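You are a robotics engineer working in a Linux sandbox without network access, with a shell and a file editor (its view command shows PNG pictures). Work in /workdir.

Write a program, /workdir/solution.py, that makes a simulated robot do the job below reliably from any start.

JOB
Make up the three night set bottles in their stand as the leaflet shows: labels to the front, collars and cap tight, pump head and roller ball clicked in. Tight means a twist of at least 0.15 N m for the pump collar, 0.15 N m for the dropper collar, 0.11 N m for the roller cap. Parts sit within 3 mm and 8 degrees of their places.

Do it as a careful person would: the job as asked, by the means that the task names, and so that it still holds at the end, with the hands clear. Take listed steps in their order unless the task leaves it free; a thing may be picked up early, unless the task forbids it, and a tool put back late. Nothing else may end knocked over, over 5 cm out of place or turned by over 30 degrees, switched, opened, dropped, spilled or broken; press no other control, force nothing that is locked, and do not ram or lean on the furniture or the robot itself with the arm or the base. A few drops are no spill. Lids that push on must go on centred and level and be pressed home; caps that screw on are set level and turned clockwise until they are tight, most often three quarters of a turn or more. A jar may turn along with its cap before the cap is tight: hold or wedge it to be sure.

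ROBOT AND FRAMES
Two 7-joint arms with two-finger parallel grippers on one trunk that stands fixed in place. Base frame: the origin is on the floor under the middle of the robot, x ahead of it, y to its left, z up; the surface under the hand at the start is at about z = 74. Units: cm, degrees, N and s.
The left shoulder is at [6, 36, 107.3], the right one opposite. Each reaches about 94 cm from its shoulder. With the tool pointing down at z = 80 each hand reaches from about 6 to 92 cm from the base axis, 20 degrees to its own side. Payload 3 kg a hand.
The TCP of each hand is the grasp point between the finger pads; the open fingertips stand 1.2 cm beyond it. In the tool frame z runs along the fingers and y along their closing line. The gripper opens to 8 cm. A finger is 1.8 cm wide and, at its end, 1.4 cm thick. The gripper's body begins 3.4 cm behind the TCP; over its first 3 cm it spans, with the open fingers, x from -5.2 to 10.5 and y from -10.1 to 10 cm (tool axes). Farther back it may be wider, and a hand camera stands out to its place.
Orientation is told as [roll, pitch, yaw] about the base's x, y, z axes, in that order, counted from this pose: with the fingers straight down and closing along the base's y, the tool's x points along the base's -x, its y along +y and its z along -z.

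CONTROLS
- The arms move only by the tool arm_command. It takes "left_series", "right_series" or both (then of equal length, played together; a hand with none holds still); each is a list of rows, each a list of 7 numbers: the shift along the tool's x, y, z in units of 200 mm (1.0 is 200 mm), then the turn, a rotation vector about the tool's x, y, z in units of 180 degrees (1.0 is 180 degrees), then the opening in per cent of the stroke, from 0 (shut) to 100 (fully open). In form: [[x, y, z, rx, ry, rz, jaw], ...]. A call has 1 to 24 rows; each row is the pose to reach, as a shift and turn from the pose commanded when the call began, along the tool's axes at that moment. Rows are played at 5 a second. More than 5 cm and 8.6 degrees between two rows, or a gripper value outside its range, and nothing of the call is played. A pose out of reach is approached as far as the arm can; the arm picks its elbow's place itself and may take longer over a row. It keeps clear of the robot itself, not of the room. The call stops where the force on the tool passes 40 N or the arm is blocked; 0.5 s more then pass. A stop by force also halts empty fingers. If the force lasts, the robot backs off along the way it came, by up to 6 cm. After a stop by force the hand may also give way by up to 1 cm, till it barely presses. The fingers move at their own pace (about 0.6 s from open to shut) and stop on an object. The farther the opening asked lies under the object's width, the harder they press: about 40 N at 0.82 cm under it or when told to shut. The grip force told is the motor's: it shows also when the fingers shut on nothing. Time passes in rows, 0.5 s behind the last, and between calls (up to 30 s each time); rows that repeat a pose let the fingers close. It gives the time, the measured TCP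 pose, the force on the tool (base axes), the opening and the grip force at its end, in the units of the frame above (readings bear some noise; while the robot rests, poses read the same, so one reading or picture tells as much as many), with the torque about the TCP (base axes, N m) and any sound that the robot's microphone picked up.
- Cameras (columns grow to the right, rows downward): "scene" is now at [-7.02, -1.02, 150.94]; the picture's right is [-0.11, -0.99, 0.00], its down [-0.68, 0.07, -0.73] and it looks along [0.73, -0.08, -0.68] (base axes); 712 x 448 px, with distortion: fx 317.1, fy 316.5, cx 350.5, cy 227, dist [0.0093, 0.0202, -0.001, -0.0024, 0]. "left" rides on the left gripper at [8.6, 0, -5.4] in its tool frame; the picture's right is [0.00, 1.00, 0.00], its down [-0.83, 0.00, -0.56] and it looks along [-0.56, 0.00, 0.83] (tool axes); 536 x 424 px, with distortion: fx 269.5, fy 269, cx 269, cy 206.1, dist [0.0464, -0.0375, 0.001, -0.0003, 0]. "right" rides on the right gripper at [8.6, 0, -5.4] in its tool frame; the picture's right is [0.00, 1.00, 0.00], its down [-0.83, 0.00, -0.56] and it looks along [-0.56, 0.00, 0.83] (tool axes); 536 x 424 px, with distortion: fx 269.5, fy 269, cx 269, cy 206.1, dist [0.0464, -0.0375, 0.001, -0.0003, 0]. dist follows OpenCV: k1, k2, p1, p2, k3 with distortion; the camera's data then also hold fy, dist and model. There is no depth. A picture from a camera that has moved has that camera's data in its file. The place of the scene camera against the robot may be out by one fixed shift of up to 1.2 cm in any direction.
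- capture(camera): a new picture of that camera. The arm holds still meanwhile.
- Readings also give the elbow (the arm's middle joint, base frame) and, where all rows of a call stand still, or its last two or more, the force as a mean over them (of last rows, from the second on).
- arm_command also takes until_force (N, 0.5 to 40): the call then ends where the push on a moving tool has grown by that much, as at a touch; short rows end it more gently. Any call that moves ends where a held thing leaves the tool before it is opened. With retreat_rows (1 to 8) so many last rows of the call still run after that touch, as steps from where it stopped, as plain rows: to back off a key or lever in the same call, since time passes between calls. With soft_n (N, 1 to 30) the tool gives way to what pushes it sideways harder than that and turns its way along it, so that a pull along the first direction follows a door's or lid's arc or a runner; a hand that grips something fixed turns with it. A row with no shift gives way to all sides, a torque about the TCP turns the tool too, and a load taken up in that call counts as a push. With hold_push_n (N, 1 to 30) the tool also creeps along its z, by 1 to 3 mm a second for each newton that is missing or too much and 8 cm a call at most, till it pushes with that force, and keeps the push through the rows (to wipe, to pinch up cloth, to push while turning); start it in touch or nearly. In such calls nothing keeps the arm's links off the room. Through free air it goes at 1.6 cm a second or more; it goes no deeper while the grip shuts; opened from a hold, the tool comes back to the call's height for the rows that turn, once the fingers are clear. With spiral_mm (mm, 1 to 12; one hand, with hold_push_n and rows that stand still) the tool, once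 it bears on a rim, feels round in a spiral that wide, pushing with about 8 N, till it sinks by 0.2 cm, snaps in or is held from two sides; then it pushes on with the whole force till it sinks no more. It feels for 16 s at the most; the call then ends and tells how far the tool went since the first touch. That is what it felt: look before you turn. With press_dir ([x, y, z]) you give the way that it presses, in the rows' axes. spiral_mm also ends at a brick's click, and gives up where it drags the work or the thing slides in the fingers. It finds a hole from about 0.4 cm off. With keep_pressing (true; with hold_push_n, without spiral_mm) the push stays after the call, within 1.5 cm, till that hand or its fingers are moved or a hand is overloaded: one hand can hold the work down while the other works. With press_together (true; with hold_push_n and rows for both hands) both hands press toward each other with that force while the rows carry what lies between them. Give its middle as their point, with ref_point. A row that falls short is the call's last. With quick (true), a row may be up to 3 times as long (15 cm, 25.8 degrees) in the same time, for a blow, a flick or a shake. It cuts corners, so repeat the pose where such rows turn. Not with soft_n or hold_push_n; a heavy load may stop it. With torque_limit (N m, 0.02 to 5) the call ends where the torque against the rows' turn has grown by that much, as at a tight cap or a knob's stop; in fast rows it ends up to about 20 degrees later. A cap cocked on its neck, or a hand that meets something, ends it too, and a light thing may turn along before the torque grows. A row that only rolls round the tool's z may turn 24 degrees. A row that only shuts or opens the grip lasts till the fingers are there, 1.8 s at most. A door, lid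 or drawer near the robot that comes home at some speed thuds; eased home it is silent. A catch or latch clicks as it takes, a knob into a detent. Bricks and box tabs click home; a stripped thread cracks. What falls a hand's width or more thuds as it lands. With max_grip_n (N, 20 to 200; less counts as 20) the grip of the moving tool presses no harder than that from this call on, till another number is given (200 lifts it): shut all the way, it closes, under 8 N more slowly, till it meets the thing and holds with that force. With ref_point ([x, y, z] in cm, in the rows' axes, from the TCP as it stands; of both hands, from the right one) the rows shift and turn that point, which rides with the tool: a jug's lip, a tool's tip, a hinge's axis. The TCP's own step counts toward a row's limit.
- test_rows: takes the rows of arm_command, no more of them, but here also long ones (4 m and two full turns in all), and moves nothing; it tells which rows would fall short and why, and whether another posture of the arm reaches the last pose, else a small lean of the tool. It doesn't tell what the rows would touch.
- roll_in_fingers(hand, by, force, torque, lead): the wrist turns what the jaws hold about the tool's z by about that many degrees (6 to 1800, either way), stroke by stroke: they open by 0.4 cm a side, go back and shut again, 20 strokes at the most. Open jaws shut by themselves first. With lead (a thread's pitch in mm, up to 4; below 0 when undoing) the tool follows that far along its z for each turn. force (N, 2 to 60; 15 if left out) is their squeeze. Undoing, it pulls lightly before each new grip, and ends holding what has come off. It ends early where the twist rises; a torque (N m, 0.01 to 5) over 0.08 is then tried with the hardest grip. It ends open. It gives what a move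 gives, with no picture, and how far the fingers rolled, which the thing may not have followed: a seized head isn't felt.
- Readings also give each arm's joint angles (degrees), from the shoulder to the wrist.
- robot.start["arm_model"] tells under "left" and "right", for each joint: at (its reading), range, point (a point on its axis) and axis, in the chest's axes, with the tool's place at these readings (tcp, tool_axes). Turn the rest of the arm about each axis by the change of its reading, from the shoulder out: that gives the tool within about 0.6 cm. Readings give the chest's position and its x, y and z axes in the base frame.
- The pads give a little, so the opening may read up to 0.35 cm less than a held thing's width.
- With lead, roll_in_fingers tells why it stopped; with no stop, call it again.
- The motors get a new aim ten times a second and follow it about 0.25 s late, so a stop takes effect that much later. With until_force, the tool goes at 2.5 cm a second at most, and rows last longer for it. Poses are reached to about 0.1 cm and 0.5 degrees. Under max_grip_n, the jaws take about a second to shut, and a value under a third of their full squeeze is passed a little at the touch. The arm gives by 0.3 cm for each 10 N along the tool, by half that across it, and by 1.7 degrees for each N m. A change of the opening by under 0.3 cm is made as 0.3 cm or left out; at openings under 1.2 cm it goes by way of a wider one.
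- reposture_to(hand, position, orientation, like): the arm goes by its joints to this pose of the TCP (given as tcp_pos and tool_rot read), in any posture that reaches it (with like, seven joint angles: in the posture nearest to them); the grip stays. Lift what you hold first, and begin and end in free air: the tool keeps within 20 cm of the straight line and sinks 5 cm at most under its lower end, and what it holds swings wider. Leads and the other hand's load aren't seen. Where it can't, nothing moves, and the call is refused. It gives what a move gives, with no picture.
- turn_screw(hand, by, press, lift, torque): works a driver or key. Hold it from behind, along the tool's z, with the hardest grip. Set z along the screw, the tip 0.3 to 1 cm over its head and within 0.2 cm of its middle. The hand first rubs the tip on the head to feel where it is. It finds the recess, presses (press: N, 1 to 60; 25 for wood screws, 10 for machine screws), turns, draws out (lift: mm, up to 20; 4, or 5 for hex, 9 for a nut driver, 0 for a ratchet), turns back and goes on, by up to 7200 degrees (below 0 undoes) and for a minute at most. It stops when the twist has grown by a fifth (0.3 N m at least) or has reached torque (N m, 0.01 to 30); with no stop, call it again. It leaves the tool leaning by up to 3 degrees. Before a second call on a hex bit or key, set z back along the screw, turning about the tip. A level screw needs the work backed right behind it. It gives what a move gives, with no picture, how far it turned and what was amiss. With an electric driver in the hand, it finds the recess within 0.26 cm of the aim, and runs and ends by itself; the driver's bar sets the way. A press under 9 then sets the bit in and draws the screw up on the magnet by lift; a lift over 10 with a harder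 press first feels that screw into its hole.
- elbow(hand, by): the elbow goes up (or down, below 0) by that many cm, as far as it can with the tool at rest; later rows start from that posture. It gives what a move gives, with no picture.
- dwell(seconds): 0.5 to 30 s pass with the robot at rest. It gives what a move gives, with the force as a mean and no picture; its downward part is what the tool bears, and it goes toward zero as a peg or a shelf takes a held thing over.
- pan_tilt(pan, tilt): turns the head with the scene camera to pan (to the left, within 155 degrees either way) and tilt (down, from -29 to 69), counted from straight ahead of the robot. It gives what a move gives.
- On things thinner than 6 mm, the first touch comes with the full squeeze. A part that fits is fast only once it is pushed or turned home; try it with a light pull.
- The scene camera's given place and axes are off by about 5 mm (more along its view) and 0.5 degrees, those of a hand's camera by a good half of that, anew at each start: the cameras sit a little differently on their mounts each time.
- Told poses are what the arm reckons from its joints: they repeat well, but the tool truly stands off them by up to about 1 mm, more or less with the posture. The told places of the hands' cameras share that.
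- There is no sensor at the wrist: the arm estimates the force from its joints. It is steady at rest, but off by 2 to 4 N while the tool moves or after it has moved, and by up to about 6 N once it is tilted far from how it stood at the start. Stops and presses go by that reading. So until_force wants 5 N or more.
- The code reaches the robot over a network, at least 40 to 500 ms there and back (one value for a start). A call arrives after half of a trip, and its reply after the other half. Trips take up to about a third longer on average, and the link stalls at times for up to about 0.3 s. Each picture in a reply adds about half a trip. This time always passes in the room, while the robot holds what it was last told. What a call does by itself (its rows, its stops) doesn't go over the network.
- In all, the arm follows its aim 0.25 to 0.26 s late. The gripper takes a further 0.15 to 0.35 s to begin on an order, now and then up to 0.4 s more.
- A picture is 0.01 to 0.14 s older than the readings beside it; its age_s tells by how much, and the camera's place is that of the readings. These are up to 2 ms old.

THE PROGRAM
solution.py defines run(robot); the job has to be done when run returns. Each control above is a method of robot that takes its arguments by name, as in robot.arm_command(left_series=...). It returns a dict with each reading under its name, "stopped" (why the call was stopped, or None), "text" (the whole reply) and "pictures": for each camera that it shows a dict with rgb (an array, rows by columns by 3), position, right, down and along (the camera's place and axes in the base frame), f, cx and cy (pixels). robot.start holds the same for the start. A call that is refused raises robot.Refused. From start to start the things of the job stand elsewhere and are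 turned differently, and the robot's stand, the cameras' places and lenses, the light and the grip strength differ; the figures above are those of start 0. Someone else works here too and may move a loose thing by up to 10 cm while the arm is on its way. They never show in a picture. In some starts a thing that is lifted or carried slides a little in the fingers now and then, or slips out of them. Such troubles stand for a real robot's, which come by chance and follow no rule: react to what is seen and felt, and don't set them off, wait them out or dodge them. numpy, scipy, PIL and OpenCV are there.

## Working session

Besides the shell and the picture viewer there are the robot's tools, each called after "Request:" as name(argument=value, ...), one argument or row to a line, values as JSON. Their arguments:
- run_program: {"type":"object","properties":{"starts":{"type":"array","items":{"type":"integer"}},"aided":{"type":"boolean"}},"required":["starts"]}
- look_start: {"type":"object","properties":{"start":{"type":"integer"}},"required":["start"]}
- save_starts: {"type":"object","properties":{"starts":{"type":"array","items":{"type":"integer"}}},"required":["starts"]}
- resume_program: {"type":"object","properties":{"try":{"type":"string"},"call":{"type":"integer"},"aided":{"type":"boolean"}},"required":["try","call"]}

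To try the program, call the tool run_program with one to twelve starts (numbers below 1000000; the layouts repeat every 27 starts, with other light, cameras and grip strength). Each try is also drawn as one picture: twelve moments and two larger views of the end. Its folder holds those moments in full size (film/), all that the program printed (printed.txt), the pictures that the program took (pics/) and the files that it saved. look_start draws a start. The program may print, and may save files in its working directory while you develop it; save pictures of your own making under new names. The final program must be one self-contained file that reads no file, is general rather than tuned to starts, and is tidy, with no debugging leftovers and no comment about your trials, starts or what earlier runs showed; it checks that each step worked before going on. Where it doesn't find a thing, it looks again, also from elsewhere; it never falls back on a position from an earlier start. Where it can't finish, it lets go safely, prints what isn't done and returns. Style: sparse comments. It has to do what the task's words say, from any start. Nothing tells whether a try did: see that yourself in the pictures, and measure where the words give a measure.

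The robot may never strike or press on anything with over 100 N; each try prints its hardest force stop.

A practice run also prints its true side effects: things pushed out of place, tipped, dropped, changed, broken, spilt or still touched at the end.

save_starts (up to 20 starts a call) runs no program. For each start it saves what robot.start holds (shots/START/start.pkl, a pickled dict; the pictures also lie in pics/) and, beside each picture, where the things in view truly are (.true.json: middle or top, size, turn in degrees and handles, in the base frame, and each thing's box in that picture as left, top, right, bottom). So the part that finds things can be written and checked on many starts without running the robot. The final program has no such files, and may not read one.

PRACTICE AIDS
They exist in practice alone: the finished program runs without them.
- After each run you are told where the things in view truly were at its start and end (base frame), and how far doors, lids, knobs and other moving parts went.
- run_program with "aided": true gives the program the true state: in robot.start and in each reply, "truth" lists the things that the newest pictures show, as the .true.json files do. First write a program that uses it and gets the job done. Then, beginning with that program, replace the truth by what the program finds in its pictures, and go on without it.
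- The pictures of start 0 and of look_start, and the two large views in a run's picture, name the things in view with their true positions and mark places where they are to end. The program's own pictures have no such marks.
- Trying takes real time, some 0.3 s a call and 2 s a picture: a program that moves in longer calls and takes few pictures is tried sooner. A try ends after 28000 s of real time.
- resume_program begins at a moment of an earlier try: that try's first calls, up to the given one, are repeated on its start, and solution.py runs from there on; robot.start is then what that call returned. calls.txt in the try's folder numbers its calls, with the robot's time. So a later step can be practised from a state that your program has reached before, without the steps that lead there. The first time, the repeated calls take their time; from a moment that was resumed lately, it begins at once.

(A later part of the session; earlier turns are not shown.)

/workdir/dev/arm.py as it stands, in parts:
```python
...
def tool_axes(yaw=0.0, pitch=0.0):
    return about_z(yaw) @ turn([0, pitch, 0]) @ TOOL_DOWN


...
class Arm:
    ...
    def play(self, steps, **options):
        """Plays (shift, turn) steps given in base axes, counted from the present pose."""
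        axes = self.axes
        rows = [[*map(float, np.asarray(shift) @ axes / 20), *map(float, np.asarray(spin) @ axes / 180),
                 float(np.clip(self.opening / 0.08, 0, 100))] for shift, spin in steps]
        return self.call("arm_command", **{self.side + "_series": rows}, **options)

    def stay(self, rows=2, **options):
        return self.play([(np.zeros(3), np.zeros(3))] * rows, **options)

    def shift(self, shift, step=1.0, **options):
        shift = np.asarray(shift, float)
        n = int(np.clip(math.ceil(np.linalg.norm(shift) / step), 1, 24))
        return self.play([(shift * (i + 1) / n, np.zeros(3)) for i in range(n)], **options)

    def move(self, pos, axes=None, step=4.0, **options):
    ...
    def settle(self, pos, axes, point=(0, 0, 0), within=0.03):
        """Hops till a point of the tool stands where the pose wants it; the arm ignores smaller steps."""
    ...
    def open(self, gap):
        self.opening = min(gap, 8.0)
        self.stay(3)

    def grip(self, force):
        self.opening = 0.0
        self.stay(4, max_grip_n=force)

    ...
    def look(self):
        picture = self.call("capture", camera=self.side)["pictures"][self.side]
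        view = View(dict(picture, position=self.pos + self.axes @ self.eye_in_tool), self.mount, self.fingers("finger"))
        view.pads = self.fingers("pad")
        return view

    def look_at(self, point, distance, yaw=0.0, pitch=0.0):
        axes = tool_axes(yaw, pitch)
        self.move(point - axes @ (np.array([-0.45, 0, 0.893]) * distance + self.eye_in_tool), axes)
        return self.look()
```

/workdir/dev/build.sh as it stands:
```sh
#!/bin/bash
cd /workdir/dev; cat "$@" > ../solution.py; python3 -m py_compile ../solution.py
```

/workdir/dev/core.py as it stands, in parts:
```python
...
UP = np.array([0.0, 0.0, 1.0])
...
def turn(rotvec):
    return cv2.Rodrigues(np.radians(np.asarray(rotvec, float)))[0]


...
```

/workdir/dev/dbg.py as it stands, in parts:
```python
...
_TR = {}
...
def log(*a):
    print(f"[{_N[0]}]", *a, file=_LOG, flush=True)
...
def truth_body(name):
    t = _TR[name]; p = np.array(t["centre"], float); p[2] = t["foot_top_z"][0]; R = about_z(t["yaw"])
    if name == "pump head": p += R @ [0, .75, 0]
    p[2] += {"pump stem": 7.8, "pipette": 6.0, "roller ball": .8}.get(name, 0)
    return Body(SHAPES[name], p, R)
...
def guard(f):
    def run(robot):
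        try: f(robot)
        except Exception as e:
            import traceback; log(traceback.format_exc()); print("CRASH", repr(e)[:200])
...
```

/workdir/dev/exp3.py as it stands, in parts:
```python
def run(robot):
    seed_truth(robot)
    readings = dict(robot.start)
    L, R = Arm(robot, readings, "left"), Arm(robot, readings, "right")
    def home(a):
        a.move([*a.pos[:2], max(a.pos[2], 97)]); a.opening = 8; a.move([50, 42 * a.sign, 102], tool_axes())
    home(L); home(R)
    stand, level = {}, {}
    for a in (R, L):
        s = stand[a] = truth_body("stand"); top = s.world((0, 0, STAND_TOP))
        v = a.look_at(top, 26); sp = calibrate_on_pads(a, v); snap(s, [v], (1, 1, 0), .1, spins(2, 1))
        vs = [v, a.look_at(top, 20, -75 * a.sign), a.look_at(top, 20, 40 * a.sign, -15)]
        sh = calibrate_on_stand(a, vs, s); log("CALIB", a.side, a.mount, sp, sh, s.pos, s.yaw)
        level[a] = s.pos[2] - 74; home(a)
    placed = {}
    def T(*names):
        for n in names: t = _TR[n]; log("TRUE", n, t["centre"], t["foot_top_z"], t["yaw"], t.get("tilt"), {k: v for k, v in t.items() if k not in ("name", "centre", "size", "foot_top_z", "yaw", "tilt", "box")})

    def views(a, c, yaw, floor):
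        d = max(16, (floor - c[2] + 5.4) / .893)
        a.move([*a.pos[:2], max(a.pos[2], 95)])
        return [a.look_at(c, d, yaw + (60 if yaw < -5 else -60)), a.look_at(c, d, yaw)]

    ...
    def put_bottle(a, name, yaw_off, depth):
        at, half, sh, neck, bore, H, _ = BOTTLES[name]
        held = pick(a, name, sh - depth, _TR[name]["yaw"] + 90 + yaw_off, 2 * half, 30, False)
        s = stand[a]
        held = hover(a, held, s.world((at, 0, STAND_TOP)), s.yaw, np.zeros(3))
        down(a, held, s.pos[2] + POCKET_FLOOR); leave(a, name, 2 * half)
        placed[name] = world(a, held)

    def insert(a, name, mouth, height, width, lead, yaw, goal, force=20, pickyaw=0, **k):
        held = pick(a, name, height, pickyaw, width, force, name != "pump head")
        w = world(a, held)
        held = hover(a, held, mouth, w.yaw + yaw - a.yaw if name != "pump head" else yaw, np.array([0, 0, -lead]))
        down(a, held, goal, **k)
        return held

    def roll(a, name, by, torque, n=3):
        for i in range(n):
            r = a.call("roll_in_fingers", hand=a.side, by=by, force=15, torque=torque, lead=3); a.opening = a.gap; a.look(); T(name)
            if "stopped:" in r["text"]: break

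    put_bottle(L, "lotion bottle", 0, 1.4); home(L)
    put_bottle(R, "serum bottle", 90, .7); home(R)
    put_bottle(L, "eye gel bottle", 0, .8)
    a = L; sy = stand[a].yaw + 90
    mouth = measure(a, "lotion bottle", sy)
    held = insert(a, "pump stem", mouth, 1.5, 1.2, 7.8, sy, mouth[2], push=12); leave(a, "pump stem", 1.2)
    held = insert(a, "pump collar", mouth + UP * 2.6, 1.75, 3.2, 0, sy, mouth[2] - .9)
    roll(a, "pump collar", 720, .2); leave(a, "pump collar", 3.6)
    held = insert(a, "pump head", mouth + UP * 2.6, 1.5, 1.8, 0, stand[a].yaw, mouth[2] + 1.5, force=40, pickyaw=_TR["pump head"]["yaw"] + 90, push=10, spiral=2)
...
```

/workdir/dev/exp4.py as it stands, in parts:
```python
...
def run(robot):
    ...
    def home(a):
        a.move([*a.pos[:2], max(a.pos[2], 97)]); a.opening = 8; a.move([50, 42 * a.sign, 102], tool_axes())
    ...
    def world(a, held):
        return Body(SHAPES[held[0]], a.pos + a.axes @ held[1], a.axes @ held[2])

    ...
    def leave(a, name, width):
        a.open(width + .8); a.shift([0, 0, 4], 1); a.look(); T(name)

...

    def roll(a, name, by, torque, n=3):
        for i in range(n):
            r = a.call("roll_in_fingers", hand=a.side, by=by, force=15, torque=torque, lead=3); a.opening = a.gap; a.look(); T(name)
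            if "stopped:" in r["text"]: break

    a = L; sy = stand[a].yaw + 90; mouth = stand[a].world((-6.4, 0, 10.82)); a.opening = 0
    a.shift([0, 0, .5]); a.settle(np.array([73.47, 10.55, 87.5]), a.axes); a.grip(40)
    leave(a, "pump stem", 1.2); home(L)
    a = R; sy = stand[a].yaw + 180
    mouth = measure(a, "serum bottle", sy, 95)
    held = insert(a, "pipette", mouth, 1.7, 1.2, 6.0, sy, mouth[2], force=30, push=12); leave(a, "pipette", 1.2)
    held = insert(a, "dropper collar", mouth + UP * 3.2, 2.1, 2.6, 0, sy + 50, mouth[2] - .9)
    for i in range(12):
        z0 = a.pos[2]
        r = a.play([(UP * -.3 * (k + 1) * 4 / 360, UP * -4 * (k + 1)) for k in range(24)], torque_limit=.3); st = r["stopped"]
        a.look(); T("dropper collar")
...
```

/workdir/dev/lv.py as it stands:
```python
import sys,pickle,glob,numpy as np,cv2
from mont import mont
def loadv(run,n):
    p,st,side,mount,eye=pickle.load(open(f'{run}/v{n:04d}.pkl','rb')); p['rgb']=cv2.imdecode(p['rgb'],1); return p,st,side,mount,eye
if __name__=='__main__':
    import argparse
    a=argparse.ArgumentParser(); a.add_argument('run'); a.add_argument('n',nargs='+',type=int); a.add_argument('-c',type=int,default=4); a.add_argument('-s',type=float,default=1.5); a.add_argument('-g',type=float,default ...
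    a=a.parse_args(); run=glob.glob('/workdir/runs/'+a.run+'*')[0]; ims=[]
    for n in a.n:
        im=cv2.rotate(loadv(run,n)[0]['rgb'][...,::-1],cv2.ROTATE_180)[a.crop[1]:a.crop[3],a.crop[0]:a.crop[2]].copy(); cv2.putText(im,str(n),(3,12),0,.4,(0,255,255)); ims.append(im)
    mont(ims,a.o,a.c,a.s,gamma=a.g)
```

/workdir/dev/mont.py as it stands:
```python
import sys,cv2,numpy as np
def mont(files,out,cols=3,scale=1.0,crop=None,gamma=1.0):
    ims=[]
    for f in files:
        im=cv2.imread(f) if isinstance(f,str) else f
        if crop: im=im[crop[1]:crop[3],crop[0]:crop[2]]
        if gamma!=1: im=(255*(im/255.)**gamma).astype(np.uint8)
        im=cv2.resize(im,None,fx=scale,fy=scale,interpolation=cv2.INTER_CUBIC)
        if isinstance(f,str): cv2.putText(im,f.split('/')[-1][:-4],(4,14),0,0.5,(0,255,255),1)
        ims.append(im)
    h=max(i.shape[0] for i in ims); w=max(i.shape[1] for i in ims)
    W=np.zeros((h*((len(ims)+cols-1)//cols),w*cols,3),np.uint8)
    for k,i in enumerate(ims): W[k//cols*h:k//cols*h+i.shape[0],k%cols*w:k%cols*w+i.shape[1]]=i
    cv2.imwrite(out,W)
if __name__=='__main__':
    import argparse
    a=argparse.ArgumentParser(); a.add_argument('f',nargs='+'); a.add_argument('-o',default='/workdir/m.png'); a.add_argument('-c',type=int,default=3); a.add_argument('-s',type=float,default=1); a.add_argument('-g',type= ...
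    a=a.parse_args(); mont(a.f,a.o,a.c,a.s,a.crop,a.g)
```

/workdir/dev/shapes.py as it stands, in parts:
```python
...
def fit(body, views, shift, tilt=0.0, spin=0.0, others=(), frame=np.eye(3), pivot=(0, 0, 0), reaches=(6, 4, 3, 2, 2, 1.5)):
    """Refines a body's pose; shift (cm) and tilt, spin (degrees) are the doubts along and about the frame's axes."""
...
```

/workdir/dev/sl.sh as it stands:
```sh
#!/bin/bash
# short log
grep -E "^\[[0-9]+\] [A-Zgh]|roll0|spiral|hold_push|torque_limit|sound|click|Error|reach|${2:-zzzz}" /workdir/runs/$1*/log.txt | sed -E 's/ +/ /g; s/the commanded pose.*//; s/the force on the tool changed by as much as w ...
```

Request:
resume_program(
  try="011_start3",
  call=128,
  aided=true,
)

```text
start 3: the program ran to its end; ended at 641 s after 188 calls; force stops 0; side effects: none; picture: runs/015_start3/film.png
truly, at the start (base frame, cm): bottle stand middle [72.9, 4.2, 75.4], turned -94.0 degrees; lotion bottle middle [76.0, 34.5, 79.4], turned -76.0 degrees; serum bottle middle [77.2, -14.7, 78.4], turned -104.0 degrees; eye gel bottle middle [76.0, 24.0, 78.0], turned -102.0 degrees; pump stem middle [76.5, 41.0, 79.8], turned -90.0 degrees; dropper pipette middle [79.5, -31.5, 79.2], turned -84.0 degrees; pump collar middle [69.0, 37.0, 75.3], turned -90.0 degrees; pump head middle [69.2, 27.8, 75.3], turned -20.0 degrees; dropper collar middle [70.6, -18.9, 75.3], turned -84.0 degrees; roller ball middle [72.6, -32.3, 75.7], turned -84.0 degrees; roller cap middle [75.2, -24.5, 76.0], turned -84.0 degrees; left serum tray middle [73.0, 31.5, 78.2], turned -90.0 degrees; right serum tray middle [75.0, -22.5, 77.3], turned -84.0 degrees
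truly, at the end (base frame, cm): bottle stand middle [72.9, 4.2, 75.4], turned -95.0 degrees; lotion bottle middle [73.4, 10.6, 79.8], turned -95.0 degrees; serum bottle middle [72.9, 4.2, 78.8], turned -95.0 degrees; eye gel bottle middle [72.4, -1.7, 78.4], turned -94.0 degrees; pump stem middle [73.5, 10.6, 83.1], turned -74.0 degrees; dropper pipette middle [72.9, 4.2, 81.4], turned 0.0 degrees; pump collar middle [69.0, 37.0, 75.3], turned -90.0 degrees; pump head middle [69.2, 27.8, 75.3], turned -20.0 degrees; dropper collar middle [72.9, 4.2, 82.5], turned -135.0 degrees; roller cap middle [72.4, -1.7, 82.4], turned 93.0 degrees; left serum tray middle [73.0, 31.5, 78.2], turned -90.0 degrees; right serum tray middle [75.0, -22.5, 77.3], turned -84.0 degrees
```

```bash
cd /workdir/dev && ./sl.sh 015 | tail -n +6
```

```text
[28] HELD pipette moved [-0.102 -0.002 -0.104] [-0.1 3.9 0. ] score 0.63 0.75 gap 1.19
[30] hover miss [0.013 0.013 0.237]
[32] DOWN pipette left -0.08
[33] DOWN pipette left -0.1
[34] TRUE pipette [73.0, 4.2, 81.4] [76.8, 86.0] 3.0 0
[37] TRUE pipette [72.9, 4.2, 81.4] [76.8, 86.0] 4.0 0
[43] PICK dropper collar share 0.9266310930252075 [ 70.645 -18.948 74.427] d [ 0.045 -0.048 0.047] -84.0
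[47] grasp [-0.045 0.026 2.033]
[52] HELD dropper collar moved [-0.078 -0.016 0.014] [0. 0.5 0. ] score 0.61 0.61 gap 2.51
[57] hover miss [0.005 0.037 0.307]
[59] DOWN dropper collar left 0.38
[60] TRUE dropper collar [72.9, 4.2, 83.2] [82.3, 84.1] 52.0 0
[61] 313s r arm_2 {'hold_push_n': 8, 'spiral_mm': 3} p[73.15 4.26 84.43] r[0.2, 0.3, 134.6] F[-5.0, -1.5, 6.6] Tz0.03 g2.51/18.7 the right tool went since the first touch: [0.21, 0.08, 0.03]
[61] SPIRAL dropper collar left 0.4
[62] DOWN dropper collar left 0.41
[63] TRUE dropper collar [73.2, 4.3, 83.3] [82.3, 84.3] 55.0 3
[64] 320s r arm_24 {'torque_limit': 0.3} p[73.23 4.27 84.36] r[0.2, -0.2, 39.9] F[-1.3, -0.7, -0.4] Tz0.08 g2.51/18.6
[65] TRUE dropper collar [73.2, 4.2, 83.2] [82.2, 84.2] -39.0 2
[69] 333s r arm_24 {'torque_limit': 0.3} p[73.24 4.21 84.26] r[-0.3, -0.1, 39.8] F[-2.8, 2.1, 3.7] Tz0.09 g2.54/18.9
[70] TRUE dropper collar [73.4, 4.4, 83.2] [82.1, 84.2] -135.0 4
[74] 346s r arm_24 {'torque_limit': 0.3} p[73.23 4.26 84.16] r[-0.3, -0.1, 39.8] F[-1.8, -1.6, -1.1] Tz0.12 g2.57/19.3
[75] TRUE dropper collar [73.4, 4.4, 83.1] [82.1, 84.1] 128.0 4
[79] 361s r arm_24 {'torque_limit': 0.3} p[73.26 4.24 84.21] r[0.2, 0.1, 39.6] F[-1.9, -0.7, 1.1] Tz0.1 g2.51/19.1
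[80] TRUE dropper collar [73.4, 4.3, 83.0] [82.0, 84.0] 32.0 4
[84] 374s r arm_24 {'torque_limit': 0.3} p[73.24 4.24 84.06] r[0.0, 0.2, 39.8] F[-1.1, -1.7, 0.5] Tz0.07 g2.48/18.6
[85] TRUE dropper collar [73.4, 4.4, 82.9] [81.9, 83.9] -65.0 4
[89] 386s r arm_24 {'torque_limit': 0.3} p[73.24 4.25 83.96] r[-0.3, -0.2, 39.7] F[-0.3, 1.1, 0.6] Tz0.03 g2.51/18.6
[90] TRUE dropper collar [73.4, 4.4, 82.8] [81.8, 83.8] -160.0 4
[94] 402s r arm_24 {'torque_limit': 0.3} p[73.25 4.22 83.88] r[0.2, 0.5, 39.9] F[-1.9, -0.3, -1.0] Tz0.1 g2.54/19.3
[95] TRUE dropper collar [73.3, 4.3, 82.7] [81.8, 83.7] 104.0 4
[99] 419s r arm_24 {'torque_limit': 0.3} p[73.23 4.22 83.82] r[0.0, -0.1, 39.9] F[-2.0, -1.0, 2.9] Tz0.12 g2.54/19.2
[100] TRUE dropper collar [73.4, 4.4, 82.7] [81.7, 83.7] 8.0 4
[104] 433s r arm_24 {'torque_limit': 0.3} p[73.25 4.23 83.68] r[-0.4, 0.3, 39.6] F[-2.0, -0.4, -1.9] Tz0.08 g2.54/17.2
[105] TRUE dropper collar [73.4, 4.3, 82.6] [81.6, 83.6] -89.0 4
[109] 444s r arm_24 {'torque_limit': 0.3} p[73.17 4.23 83.7 ] r[0.2, 0.2, 88.4] F[-1.8, -1.2, 0.2] Tz0.04 g2.48/18.8 stopped in row 13 : the torque grew by the amount asked; 
[110] TRUE dropper collar [73.2, 4.5, 82.6] [81.6, 83.5] -135.0 3
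[113] TRUE dropper collar [72.9, 4.2, 82.5] [81.6, 83.4] -135.0 0
[119] BOTTLE eye gel bottle [ 6.022 -0.008 0.92 ] mouth [6.036 0.024 8.12 ] 0.7829275727272034
[119] TRUE eye gel bottle [72.5, -1.8, 78.4] [74.8, 82.0] -94.0 0
[124] PICK roller ball share 0.7731339931488037 [ 72.615 -32.262 75.401] d [0.015 0.038 0.021] -84.00000000000001
[130] grasp [-0.01 -0.004 1.289]
[135] HELD roller ball moved [ 0.056 -0.013 -0.33 ] [0. 0.3 0. ] score 0.55 0.5 gap 1.35
[140] hover miss [-0.034 -0.007 0.261]
[141] DOWN roller ball left 0.07
[142] TRUE roller ball [72.6, -1.8, 82.4] [81.3, 83.5] -88.0 0
[144] TRUE roller ball [72.6, -1.7, 82.4] [81.3, 83.5] -88.0 1
[146] TRUE roller ball [72.6, -1.7, 82.4] [81.3, 83.5] -88.0 1
[148] TRUE roller ball [72.8, -1.7, 82.3] [81.2, 83.5] -87.0 2
[151] TRUE roller ball [72.4, -1.7, 82.3] [81.2, 83.4] -86.0 0
[156] PICK roller cap share 0.7440922260284424 [ 75.272 -24.45 74.384] d [0.072 0.05 0.004] -83.99999999999996
[160] grasp [-0.022 0.005 2.926]
[165] HELD roller cap moved [-0.1 0.002 -0.146] [ 0. 3. -0.] score 0.62 0.8 gap 2.35
[170] hover miss [-0.013 0.002 0.274]
[171] DOWN roller cap left 0.35
[172] DOWN roller cap left 0.35
[173] TRUE roller cap [72.5, -1.7, 83.2] [81.5, 84.8] -88.0 0
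[174] 553s r arm_2 {'hold_push_n': 8, 'spiral_mm': 3} p[72.42 -1.62 84.39] r[-0.7, -0.5, -3.9] F[-1.9, -3.5, 8.2] Tz0.01 g2.32/18.4 the right tool went since the first touch: [-0.12, 0.1, -0.1]
[174] SPIRAL roller cap left 0.26
[175] DOWN roller cap left 0.27
[176] TRUE roller cap [72.4, -1.6, 83.2] [81.6, 84.8] -84.0 1
[177] 605s r roll0 {'hand': 'right', 'by': 720, 'force': 15, 'torque': 0.15, 'lead': 3} p[72.46 -1.66 83.92] r[-0.1, -0.1, -4.8] F[-2.5, 1.0, -1.8] Tz0.15 g3.7/0.1 fingers rolled: 720.0 strokes: 5
[178] TRUE roller cap [72.4, -1.8, 82.6] [81.0, 84.2] -81.0 0
[179] 630s r roll0 {'hand': 'right', 'by': 720, 'force': 15, 'torque': 0.15, 'lead': 3} p[72.42 -1.68 83.85] r[-0.2, 0.0, 46.6] F[-0.9, 0.5, -1.4] Tz-0.04 g3.62/0.2 fingers rolled: 170.0 strokes: 3 stopped: the twist at the wrist rose to the torque asked for
[180] TRUE roller cap [72.4, -1.7, 82.4] [80.8, 84.0] 93.0 0
[183] TRUE roller cap [72.4, -1.7, 82.4] [80.8, 84.0] 93.0 0
```

```bash
cd /workdir/dev && grep -E "^\[(14[1-9]|150|109)\]  " ../runs/015_start3/log.txt | sed -E 's/ +/ /g' | cut -c1-420; grep -c "" ../runs/015_start3/log.txt; grep -iE "sound|click|heard|thud" ../runs/01*/log.txt | head; python3 - <<'EOF'
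from lv import loadv
p,st,*_=loadv('/workdir/runs/015_start3',148); print([k for k in st])
EOF
```

```text
[109] 444s r arm_24 {'torque_limit': 0.3} p[73.17 4.23 83.7 ] r[0.2, 0.2, 88.4] F[-1.8, -1.2, 0.2] Tz0.04 g2.48/18.8 stopped in row 13 (right hand): the torque grew by the amount asked; the commanded pose is now the measured one
[141] 489s r arm_12 {'until_force': 6} p[72.58 -1.74 83.43] r[-0.3, -0.5, -4.4] F[-1.2, 0.0, -0.5] Tz0.19 g1.35/32.0 stopped in row 12 (right hand): the force on the tool changed by as much as was asked; the commanded pose now lies on the row's line, as far along as the tool got
[142] capture right
[143] 492s r arm_12 {'until_force': 15} p[72.59 -1.7 83.42] r[-0.1, -0.8, -4.4] F[-2.0, -0.1, -0.5] Tz0.1 g1.4/31.8 stopped in row 11 (right hand): the force on the tool changed by as much as was asked; the commanded pose now lies on the row's line, as far along as the tool got
[144] capture right
[145] 495s r arm_12 {'until_force': 25} p[72.62 -1.69 83.39] r[0.1, -0.8, -4.4] F[-5.0, -3.4, 18.6] Tz0.04 g1.4/32.6
[146] capture right
[147] 498s r arm_12 {'until_force': 35} p[72.79 -1.68 83.26] r[0.1, -1.2, -4.4] F[-7.4, -5.1, 35.1] Tz0.04 g1.4/32.2 heard: snap
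[148] capture right
[149] 501s r arm_3 p[72.84 -1.75 83.25] r[0.1, -1.2, -4.4] F[-0.2, 0.7, -0.4] Tz-0.02 g2.32/0.2
[150] 502s r arm_4 p[72.55 -1.76 84.93] r[0.0, -0.7, -4.4] F[0.4, 0.3, -2.2] Tz-0.05 g2.32/0.2
244
../runs/015_start3/log.txt:[147]   498s r arm_12 {'until_force': 35} p[72.79 -1.68 83.26] r[0.1, -1.2, -4.4] F[-7.4, -5.1, 35.1] Tz0.04 g1.4/32.2 heard: snap
['stopped', 't', 'left_tcp_pos', 'left_tool_rot', 'left_ft_force', 'left_ft_torque', 'left_finger_gap', 'left_grasp_force', 'left_joint angles', 'left_elbow', 'right_tcp_pos', 'right_tool_rot', 'right_ft_force', 'right_ft_torque', 'right_finger_gap', 'right_grasp_force', 'right_joint angles', 'right_elbow', 'chest position', 'chest axes', 'head pan, tilt', 'taken', 'truth', "left joints allow a turn about the tool's z of", 'left_mean force', 'right_mean force', "right joints allow a turn about the tool's z of", 'stopped in row 17 (right hand)', 'the right tool went since the first touch', 'stopped in row 5 (right hand)', 'stopped in row 13 (right hand)', 'stopped in row 12 (right hand)', 'stopped in row 11 (right hand)', 'heard']
```

```bash
cd /workdir/dev
python3 - <<'EOF'
s=open('exp4.py').read()
i=s.index('    leave(a, "pump stem", 1.2); home(L)')
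s=s[:i]+'''    A0 = tool_axes(sy); piv = stand[a].world((-6.4, 0, 10.1)); arm_len = 87.75 - piv[2]
    offs = [(0, 0)] + [(r * math.cos(t), r * math.sin(t)) for r in (.15, .3, .55) for t in np.arange(6) * np.pi / 3 + r * 3]
    for dx, dy in offs:
        Rr = turn(np.degrees([dy / 6.2, -dx / 6.2, 0])); A = Rr @ A0
        P = piv + Rr @ (UP * arm_len) - A @ [.04, 0, 0]
        a.move(P + .2 * UP, A); a.settle(P, A)
        r = a.shift([0, 0, -1.8], .1, until_force=8); a.look(); t, b = _TR["pump stem"], _TR["lotion bottle"]
        log("POKE", round(dx, 2), round(dy, 2), a.pos, bool(r["stopped"]), t["centre"], t["foot_top_z"], t["tilt"], "bottle", b["centre"], b["tilt"])
        if t["foot_top_z"][0] < 77.5: break
    leave(a, "pump stem", 1.2)
'''
open('exp5.py','w').write(s)
EOF
./build.sh core.py shapes.py arm.py calib.py dbg.py exp5.py
```

```text
(no output)
```

Request:
resume_program(
  try="011_start3",
  call=128,
  aided=true,
)

```text
start 3: the program ran to its end; ended at 326 s after 114 calls; force stops 0; side effects: none; picture: runs/016_start3/film.png
truly, at the start (base frame, cm): bottle stand middle [72.9, 4.2, 75.4], turned -94.0 degrees; lotion bottle middle [76.0, 34.5, 79.4], turned -76.0 degrees; serum bottle middle [77.2, -14.7, 78.4], turned -104.0 degrees; eye gel bottle middle [76.0, 24.0, 78.0], turned -102.0 degrees; pump stem middle [76.5, 41.0, 79.8], turned -90.0 degrees; dropper pipette middle [79.5, -31.5, 79.2], turned -84.0 degrees; pump collar middle [69.0, 37.0, 75.3], turned -90.0 degrees; pump head middle [69.2, 27.8, 75.3], turned -20.0 degrees; dropper collar middle [70.6, -18.9, 75.3], turned -84.0 degrees; roller ball middle [72.6, -32.3, 75.7], turned -84.0 degrees; roller cap middle [75.2, -24.5, 76.0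], turned -84.0 degrees; left serum tray middle [73.0, 31.5, 78.2], turned -90.0 degrees; right serum tray middle [75.0, -22.5, 77.3], turned -84.0 degrees
truly, at the end (base frame, cm): bottle stand middle [72.9, 4.2, 75.4], turned -94.0 degrees; lotion bottle middle [73.4, 10.6, 79.8], turned -95.0 degrees; serum bottle middle [72.9, 4.2, 78.8], turned -94.0 degrees; eye gel bottle middle [72.5, -1.8, 78.4], turned -94.0 degrees; pump stem middle [73.5, 10.6, 83.1], turned -77.0 degrees; dropper pipette middle [79.5, -31.5, 79.2], turned -84.0 degrees; pump collar middle [69.0, 37.0, 75.3], turned -90.0 degrees; pump head middle [69.2, 27.8, 75.3], turned -20.0 degrees; dropper collar middle [70.6, -18.9, 75.3], turned -84.0 degrees; roller ball middle [72.6, -32.3, 75.7], turned -84.0 degrees; roller cap middle [75.2, -24.5, 76.0], turned -84.0 degrees; left serum tray middle [73.0, 31.5, 78.2], turned -90.0 degrees; night set leaflet middle [105.0, 15.0, 87.3], turned -88.0 degrees; right serum tray middle [75.0, -22.5, 77.3], turned -84.0 degrees
```

```bash
cd /workdir/dev && ./sl.sh 016 heard
```

```text
[7] POKE 0 0 [73.49 10.52 87.26] True [73.5, 10.5, 83.1] [77.9, 88.3] 0 bottle [73.4, 10.5, 79.8] 0
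[11] POKE 0.14 0.07 [73.47 10.47 87.24] True [73.5, 10.5, 83.1] [77.9, 88.3] 1 bottle [73.4, 10.5, 79.8] 0
[15] POKE 0.01 0.15 [73.49 10.45 87.24] True [73.5, 10.5, 83.1] [77.9, 88.3] 1 bottle [73.4, 10.6, 79.8] 0
[24] POKE -0.12 0.08 [73.59 10.48 87.25] True [73.5, 10.5, 83.1] [77.9, 88.4] 2 bottle [73.4, 10.5, 79.8] 0
[29] POKE -0.14 -0.07 [73.58 10.57 87.24] True [73.4, 10.5, 83.1] [77.9, 88.4] 2 bottle [73.3, 10.5, 79.8] 0
[36] POKE -0.01 -0.15 [73.48 10.66 87.25] True [73.5, 10.5, 83.1] [77.9, 88.4] 2 bottle [73.4, 10.5, 79.8] 0
[42] POKE 0.12 -0.08 [73.45 10.59 87.25] True [73.5, 10.5, 83.1] [77.9, 88.4] 1 bottle [73.4, 10.5, 79.8] 0
[53] POKE 0.19 0.23 [73.44 10.44 87.21] True [73.5, 10.6, 83.1] [77.8, 88.4] 3 bottle [73.4, 10.6, 79.8] 0
[58] POKE -0.11 0.28 [73.59 10.36 87.23] True [73.5, 10.5, 83.1] [77.8, 88.4] 3 bottle [73.4, 10.6, 79.8] 0
[66] POKE -0.3 0.04 [73.66 10.54 87.24] True [73.5, 10.6, 83.1] [77.9, 88.4] 2 bottle [73.4, 10.6, 79.8] 0
[73] POKE -0.19 -0.23 [73.61 10.69 87.24] True [73.5, 10.5, 83.1] [77.9, 88.4] 3 bottle [73.4, 10.5, 79.8] 0
[77] POKE 0.11 -0.28 [73.43 10.7 87.23] True [73.5, 10.5, 83.1] [77.9, 88.4] 3 bottle [73.4, 10.5, 79.8] 0
[82] POKE 0.3 -0.04 [73.35 10.55 87.25] True [73.5, 10.6, 83.1] [77.9, 88.4] 2 bottle [73.4, 10.5, 79.8] 0
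[86] POKE -0.04 0.55 [73.6 10.2 87.26] True [73.5, 10.5, 83.2] [77.9, 88.4] 4 bottle [73.4, 10.6, 79.8] 1
[91] POKE -0.5 0.24 [73.8 10.39 87.25] True [73.6, 10.5, 83.1] [77.8, 88.4] 4 bottle [73.4, 10.5, 79.8] 1
[95] POKE -0.45 -0.31 [73.76 10.75 87.24] True [73.6, 10.5, 83.1] [77.9, 88.4] 4 bottle [73.4, 10.5, 79.8] 1
[102] POKE 0.04 -0.55 [73.49 10.88 87.23] True [73.5, 10.6, 83.1] [77.9, 88.4] 4 bottle [73.4, 10.5, 79.8] 0
[106] POKE 0.5 -0.24 [73.14 10.71 87.3 ] True [73.3, 10.6, 83.2] [77.9, 88.5] 3 bottle [73.4, 10.5, 79.8] 1
[111] POKE 0.45 0.31 [73.33 10.41 87.23] True [73.4, 10.6, 83.1] [77.9, 88.4] 3 bottle [73.4, 10.6, 79.8] 1
[114] TRUE pump stem [73.5, 10.6, 83.1] [77.9, 88.4] -77.0 3
```

```bash
cd /workdir/dev && python3 - <<'EOF'
s=open('exp3.py').read()
s=s.replace('def run(robot):','@guard\ndef run(robot):').replace('for a in (R, L):','for a in (L,):')
i=s.index('    put_bottle(L, "lotion bottle"')
s=s[:i]+'''    a = L
    b = truth_body("lotion bottle"); vs = views(a, b.world((0, 0, 9)), 0, 93); fit(b, vs, (.2, .2, .1), 0, 2); mouth = b.world((0, 0, 10))
    held = insert(a, "pump stem", mouth, 1.5, 1.2, 7.8, 0, mouth[2] + 1.2, force=60); T("lotion bottle")
    if _TR["pump stem"]["foot_top_z"][0] > 76.9:
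        a.shift([0, 0, -2.4], .1, until_force=39); a.look(); T("pump stem", "lotion bottle")
        a.shift([0, 0, -1.0], .1, until_force=39); a.look(); T("pump stem", "lotion bottle")
        a.shift([0, 0, -3.0], 1.5); a.look(); T("pump stem", "lotion bottle")
    leave(a, "pump stem", 1.2)
    a.move([*a.pos[:2], 95]); a.opening = 8
    a.move([mouth[0] - 20, mouth[1], 95], tool_axes(0, -35)); a.look_at(mouth, 15, 0, -45)
'''
open('exp6.py','w').write(s)
EOF
./build.sh core.py shapes.py arm.py calib.py dbg.py exp6.py
```

```text
(no output)
```

Request:
run_program(
  starts=[13],
  aided=true,
)

```text
start 13: the program ran to its end; ended at 83 s after 50 calls; force stops 2, the hardest at 53 N; side effects: none; picture: runs/017_start13/film.png
truly, at the start (base frame, cm): bottle stand middle [72.2, 5.5, 75.4], turned -86.0 degrees; lotion bottle middle [76.0, 34.5, 79.4], turned -76.0 degrees; serum bottle middle [75.9, -15.3, 78.4], turned -97.0 degrees; eye gel bottle middle [76.0, 24.0, 78.0], turned -102.0 degrees; pump stem middle [76.5, 41.0, 79.8], turned -90.0 degrees; dropper pipette middle [80.3, -31.7, 79.2], turned -77.0 degrees; pump collar middle [69.0, 37.0, 75.3], turned -90.0 degrees; pump head middle [69.3, 27.8, 75.3], turned -20.0 degrees; dropper collar middle [69.9, -20.3, 75.3], turned -77.0 degrees; roller ball middle [73.5, -33.3, 75.7], turned -77.0 degrees; roller cap middle [75.2, -25.2, 76.0], turned -77.0 degrees; left serum tray middle [73.0, 31.5, 78.2], turned -90.0 degrees
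truly, at the end (base frame, cm): bottle stand middle [72.2, 5.5, 75.4], turned -86.0 degrees; lotion bottle middle [76.2, 34.5, 79.4], turned -77.0 degrees; serum bottle middle [75.9, -15.3, 78.4], turned -97.0 degrees; eye gel bottle middle [76.0, 23.9, 78.0], turned -102.0 degrees; pump stem middle [76.3, 34.5, 82.7], turned -82.0 degrees; dropper pipette middle [80.3, -31.7, 79.2], turned -77.0 degrees; pump head middle [69.3, 27.7, 75.3], turned -20.0 degrees; dropper collar middle [69.9, -20.3, 75.3], turned -77.0 degrees; roller ball middle [73.5, -33.3, 75.7], turned -77.0 degrees; roller cap middle [75.2, -25.2, 76.0], turned -77.0 degrees; left serum tray middle [73.0, 31.4, 78.2], turned -90.0 degrees; night set leaflet middle [101.5, 17.4, 87.3], turned -92.0 degrees; right serum tray middle [74.7, -23.2, 77.3], turned -77.0 degrees
```

```bash
cd /workdir/dev && ./sl.sh 017 "heard|39\}|stopped"; tail -2 ../runs/017*/log.txt | cut -c1-200
```

```text
[10] CALIB left [-0.2 0.198 -0.163 -0.148 -0.151 -0.064] 0.8054394125938416 0.7638792991638184 [72.242 5.52 74.095] -85.47771060030475
[22] PICK pump stem share 0.4557304382324219 [76.577 40.909 82.527] d [ 0.077 -0.091 0.032] -90.0000000000001
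[26] grasp [0.003 0.032 1.483]
[31] HELD pump stem moved [-0.07 -0.001 0.044] [ 0.1 -1.2 0. ] score 0.55 0.49 gap 1.1
[33] hover miss [0.013 0.023 0.268]
[35] DOWN pump stem left -0.34
[36] 63s l arm_4 {'until_force': 6} p[76.05 34.49 86.97] r[-0.1, 0.0, 0.0] F[0.9, -0.2, -1.6] Tz0.14 g1.1/27.1 stopped in row 4 : F; 
[36] DOWN pump stem left -0.36
[37] TRUE pump stem [76.0, 34.5, 82.7] [77.5, 88.0] -90.0 0
[37] TRUE lotion bottle [76.0, 34.4, 79.4] [74.4, 84.4] -76.0 0
[38] 68s l arm_24 {'until_force': 39} p[76.38 34.52 86.79] r[-0.1, -0.9, 0.1] F[-3.2, -0.3, 35.5] Tz0.12 g1.1/26.9
[39] TRUE pump stem [76.2, 34.5, 82.7] [77.4, 87.9] -90.0 2
[39] TRUE lotion bottle [76.1, 34.5, 79.4] [74.3, 84.4] -76.0 0
[40] 70s l arm_10 {'until_force': 39} p[76.51 34.49 86.83] r[-0.1, -0.8, 0.1] F[-0.8, 0.5, 1.8] Tz-0.06 g1.1/27.2 stops so far: 1, the hardest at 42 N stopped in row 4 : the force on the tool passed its limit at 42 N (the readings are from after the stop); 
[41] TRUE pump stem [76.3, 34.5, 82.7] [77.5, 88.0] -90.0 2
[41] TRUE lotion bottle [76.2, 34.5, 79.4] [74.4, 84.5] -76.0 1
[42] 71s l arm_2 p[76.92 34.59 86.9 ] r[-0.1, -1.3, 0.2] F[-0.3, 0.0, 3.2] Tz-0.1 g1.1/27.0 stops so far: 2, the hardest at 53 N stopped in row 2 : the force on the tool passed its limit at 53 N (the readings are from after the stop); 
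[43] TRUE pump stem [76.7, 34.6, 82.8] [77.6, 88.0] -90.0 2
[43] TRUE lotion bottle [76.5, 34.5, 79.5] [74.4, 84.6] -77.0 3
[46] TRUE pump stem [76.3, 34.5, 82.7] [77.4, 88.0] -82.0 3
[49]   82s l arm_6  p[71.51 34.48 91.69] r[-0.2, -45.0, 0.2] F[0.1, 1.3, -1.9] Tz-0.16 g7.99/0.0 stops so far: 2, the hardest at 53 N
[50]   capture left
```

```bash
cd /workdir/dev && python3 lv.py 017 50 -c 1 -s 4 --crop 170 110 370 330 -g 0.6
```

```text
(no output)
```

View /workdir/m.png

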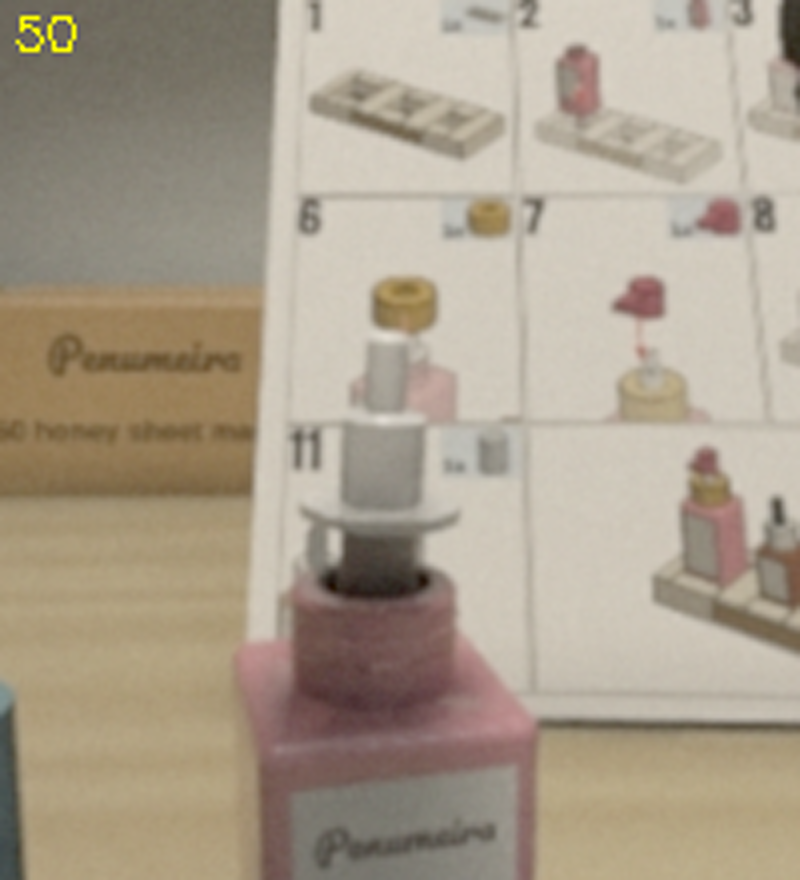

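```bash
cd /workdir/dev && python3 - <<'EOF'
s=open('exp5.py').read()
i=s.index('    A0 = tool_axes(sy); piv')
s=s[:i]+'''    A = tool_axes(sy); c = np.array([73.43, 10.54, 84.8 + 7.8 + 1.44 + .3])
    a.move([*a.pos[:2], c[2]], A, 1)
    for dx, dy in ((.46, 0), (-.46, 0), (0, .46), (0, -.46), (.32, .32), (-.32, -.32)):
        P = c + (dx, dy, 0)
        a.move(P, A); a.settle(P, A)
        for k in range(3):
            r = a.shift([0, 0, -1.6], .1, until_force=5); a.look(); t, b = _TR["pump stem"], _TR["lotion bottle"]
            log("POKE", dx, dy, a.pos, bool(r["stopped"]), t["centre"], "depth", round(84.8 - t["foot_top_z"][0], 1), t["tilt"], "bottle", b["centre"], b["tilt"])
            if r["stopped"]: break
        a.move([*a.pos[:2], c[2]], A, 1)
    a.move(c + (0, 0, 2), A); 
    for p in (34, 28):
        A = tool_axes(0, p); a.move(np.array([73.4, 10.55, 103.5]) - A @ a.eye_in_tool, A); a.look()
'''
open('exp5.py','w').write(s)
EOF
./build.sh core.py shapes.py arm.py calib.py dbg.py exp5.py
```

```text
(no output)
```

Request:
resume_program(
  try="011_start3",
  call=128,
  aided=true,
)

```text
start 3: the program ran to its end; ended at 284 s after 63 calls; force stops 0; side effects: lotion engine is still touched; picture: runs/018_start3/film.png
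truly, at the start (base frame, cm): bottle stand middle [72.9, 4.2, 75.4], turned -94.0 degrees; lotion bottle middle [76.0, 34.5, 79.4], turned -76.0 degrees; serum bottle middle [77.2, -14.7, 78.4], turned -104.0 degrees; eye gel bottle middle [76.0, 24.0, 78.0], turned -102.0 degrees; pump stem middle [76.5, 41.0, 79.8], turned -90.0 degrees; dropper pipette middle [79.5, -31.5, 79.2], turned -84.0 degrees; pump collar middle [69.0, 37.0, 75.3], turned -90.0 degrees; pump head middle [69.2, 27.8, 75.3], turned -20.0 degrees; dropper collar middle [70.6, -18.9, 75.3], turned -84.0 degrees; roller ball middle [72.6, -32.3, 75.7], turned -84.0 degrees; roller cap middle [75.2, -24.5, 76.0], turned -84.0 degrees; left serum tray middle [73.0, 31.5, 78.2], turned -90.0 degrees; right serum tray middle [75.0, -22.5, 77.3], turned -84.0 degrees
truly, at the end (base frame, cm): bottle stand middle [72.9, 4.2, 75.4], turned -94.0 degrees; lotion bottle middle [73.4, 10.6, 79.8], turned -94.0 degrees; serum bottle middle [72.9, 4.2, 78.8], turned -94.0 degrees; eye gel bottle middle [72.5, -1.8, 78.4], turned -94.0 degrees; pump stem middle [74.3, 10.6, 91.5], turned -75.0 degrees; dropper pipette middle [79.5, -31.5, 79.2], turned -84.0 degrees; pump collar middle [69.0, 37.0, 75.3], turned -90.0 degrees; pump head middle [69.2, 27.8, 75.3], turned -20.0 degrees; dropper collar middle [70.6, -18.9, 75.3], turned -84.0 degrees; roller ball middle [72.6, -32.3, 75.7], turned -84.0 degrees; roller cap middle [75.2, -24.5, 76.0], turned -84.0 degrees; left serum tray middle [73.0, 31.5, 78.2], turned -90.0 degrees; night set leaflet middle [105.0, 15.0, 87.3], turned -88.0 degrees; right serum tray middle [75.0, -22.5, 77.3], turned -84.0 degrees
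```

```bash
cd /workdir/dev && ./sl.sh 018 heard; tail -3 ../runs/018*/log.txt | cut -c1-200
```

```text
[8] POKE 0.46 0 [73.93 10.5 92.74] False [73.9, 10.5, 88.6] depth 1.4 0 bottle [73.4, 10.6, 79.8] 0
[10] POKE 0.46 0 [73.92 10.52 91.15] False [73.9, 10.5, 87.0] depth 3.0 0 bottle [73.4, 10.5, 79.8] 0
[12] POKE 0.46 0 [73.88 10.5 89.55] False [73.8, 10.5, 85.4] depth 4.6 0 bottle [73.5, 10.5, 79.8] 1
[20] POKE -0.46 0 [73.01 10.58 92.75] False [73.0, 10.6, 88.6] depth 1.4 0 bottle [73.4, 10.5, 79.8] 0
[22] POKE -0.46 0 [73.05 10.63 91.92] True [73.1, 10.6, 87.8] depth 2.2 1 bottle [73.4, 10.5, 79.8] 1
[29] POKE 0 0.46 [73.47 11. 92.72] False [73.5, 11.0, 88.6] depth 1.4 1 bottle [73.4, 10.6, 79.8] 0
[31] POKE 0 0.46 [73.43 10.97 91.14] False [73.4, 10.9, 87.0] depth 3.0 1 bottle [73.4, 10.6, 79.8] 0
[33] POKE 0 0.46 [73.4 10.99 89.54] False [73.4, 11.0, 85.4] depth 4.6 1 bottle [73.4, 10.6, 79.8] 0
[38] POKE 0 -0.46 [73.47 10.06 92.73] False [73.5, 10.1, 88.6] depth 1.4 0 bottle [73.4, 10.6, 79.8] 0
[40] POKE 0 -0.46 [73.47 10.03 92.42] True [73.5, 10.0, 88.3] depth 1.7 0 bottle [73.4, 10.6, 79.8] 0
[49] POKE 0.32 0.32 [73.75 10.9 92.73] False [73.7, 10.9, 88.6] depth 1.4 0 bottle [73.4, 10.6, 79.8] 0
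[51] POKE 0.32 0.32 [73.74 10.84 91.13] False [73.7, 10.9, 87.0] depth 3.0 0 bottle [73.5, 10.6, 79.8] 1
[53] POKE 0.32 0.32 [73.76 10.81 90.64] True [73.7, 10.8, 86.5] depth 3.5 0 bottle [73.5, 10.6, 79.8] 1
[57] POKE -0.32 -0.32 [73.1 10.21 92.91] True [73.1, 10.2, 88.8] depth 1.2 0 bottle [73.4, 10.6, 79.8] 0
[60] 283s l arm_6 p[75.45 10.58 95.37] r[-0.4, 16.8, -2.1] F[-0.3, 0.2, 2.8] Tz0.08 g1.05/32.0 left hand out of reach, approached as far as the arm can: row 4 (row 4: the arm is stretched; short by 1.0 cm and 7.0 degrees)
[62] 284s l arm_2 p[75.47 10.56 95.38] r[-0.4, 16.8, -2.1] F[-0.2, 0.0, 3.1] Tz0.08 g1.05/32.3 left hand out of reach, approached as far as the arm can: row 1 (row 1: the arm is stretched; short by 1.6 cm and 6.0 degrees)
[61]   capture left
[62]   284s l arm_2  p[75.47 10.56 95.38] r[-0.4, 16.8, -2.1] F[-0.2, 0.0, 3.1] Tz0.08 g1.05/32.3 left hand out of reach, approached as far as the arm can: row 1 (row 1: the arm is stretched; short by
[63]   capture left
```

```bash
cd /workdir/dev && python3 - <<'EOF'
s=open('exp5.py').read()
i=s.index('    A = tool_axes(sy); c = np.array')
s=s[:i]+'''    done = lambda: _TR["pump stem"]["foot_top_z"][0] < 77.3
    A = tool_axes(sy); P = np.array([73.41, 10.56, 87.5]); a.settle(P, A); a.grip(80)
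    a.play([(np.array([-.3, .08, -2.5]) * (i + 1) / 24, np.array([0, .6, 0]) * (i + 1) / 24) for i in range(24)]); a.look(); T("pump stem", "lotion bottle")
    a.stay(5); a.look(); T("pump stem")
    if not done():
        a.shift([-.3, .08, -2.6], 1.3); a.look(); T("pump stem", "lotion bottle")
    leave(a, "pump stem", 1.2)
    if not done():
        held = insert(a, "pump collar", mouth + UP * 3.5, 1.75, 3.2, 0, sy + 80, mouth[2] - .4, force=40)
        for f in (10, 20, 28):
            a.play([(np.zeros(3), UP * -10 * (i + 1)) for i in range(24)], hold_push_n=f, torque_limit=.4); a.look(); T("pump collar", "pump stem", "lotion bottle")
            a.open(4.2); a.move(a.pos, tool_axes(sy + 80)); a.grip(40)
        leave(a, "pump collar", 3.2)
'''
open('exp5.py','w').write(s)
EOF
./build.sh core.py shapes.py arm.py calib.py dbg.py exp5.py
```

```text
(no output)
```

Request:
resume_program(
  try="011_start3",
  call=128,
  aided=true,
)

```text
start 3: the program ran to its end; ended at 301 s after 57 calls; force stops 1, the hardest at 56 N; side effects: none; picture: runs/019_start3/film.png
truly, at the start (base frame, cm): bottle stand middle [72.9, 4.2, 75.4], turned -94.0 degrees; lotion bottle middle [76.0, 34.5, 79.4], turned -76.0 degrees; serum bottle middle [77.2, -14.7, 78.4], turned -104.0 degrees; eye gel bottle middle [76.0, 24.0, 78.0], turned -102.0 degrees; pump stem middle [76.5, 41.0, 79.8], turned -90.0 degrees; dropper pipette middle [79.5, -31.5, 79.2], turned -84.0 degrees; pump collar middle [69.0, 37.0, 75.3], turned -90.0 degrees; pump head middle [69.2, 27.8, 75.3], turned -20.0 degrees; dropper collar middle [70.6, -18.9, 75.3], turned -84.0 degrees; roller ball middle [72.6, -32.3, 75.7], turned -84.0 degrees; roller cap middle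 [75.2, -24.5, 76.0], turned -84.0 degrees; left serum tray middle [73.0, 31.5, 78.2], turned -90.0 degrees; right serum tray middle [75.0, -22.5, 77.3], turned -84.0 degrees
truly, at the end (base frame, cm): bottle stand middle [72.9, 4.2, 75.4], turned -95.0 degrees; lotion bottle middle [73.4, 10.6, 79.8], turned -95.0 degrees; serum bottle middle [72.9, 4.2, 78.8], turned -94.0 degrees; eye gel bottle middle [72.5, -1.8, 78.4], turned -94.0 degrees; pump stem middle [73.5, 10.6, 82.9], turned -48.0 degrees; dropper pipette middle [79.5, -31.5, 79.2], turned -84.0 degrees; pump collar middle [73.4, 10.6, 85.2], turned -145.0 degrees; pump head middle [69.2, 27.8, 75.3], turned -20.0 degrees; dropper collar middle [70.6, -18.9, 75.3], turned -84.0 degrees; roller ball middle [72.6, -32.3, 75.7], turned -84.0 degrees; roller cap middle [75.2, -24.5, 76.0], turned -84.0 degrees; left serum tray middle [73.0, 31.5, 78.2], turned -90.0 degrees; night set leaflet middle [105.0, 15.0, 87.3], turned -88.0 degrees; right serum tray middle [75.0, -22.5, 77.3], turned -84.0 degrees
```

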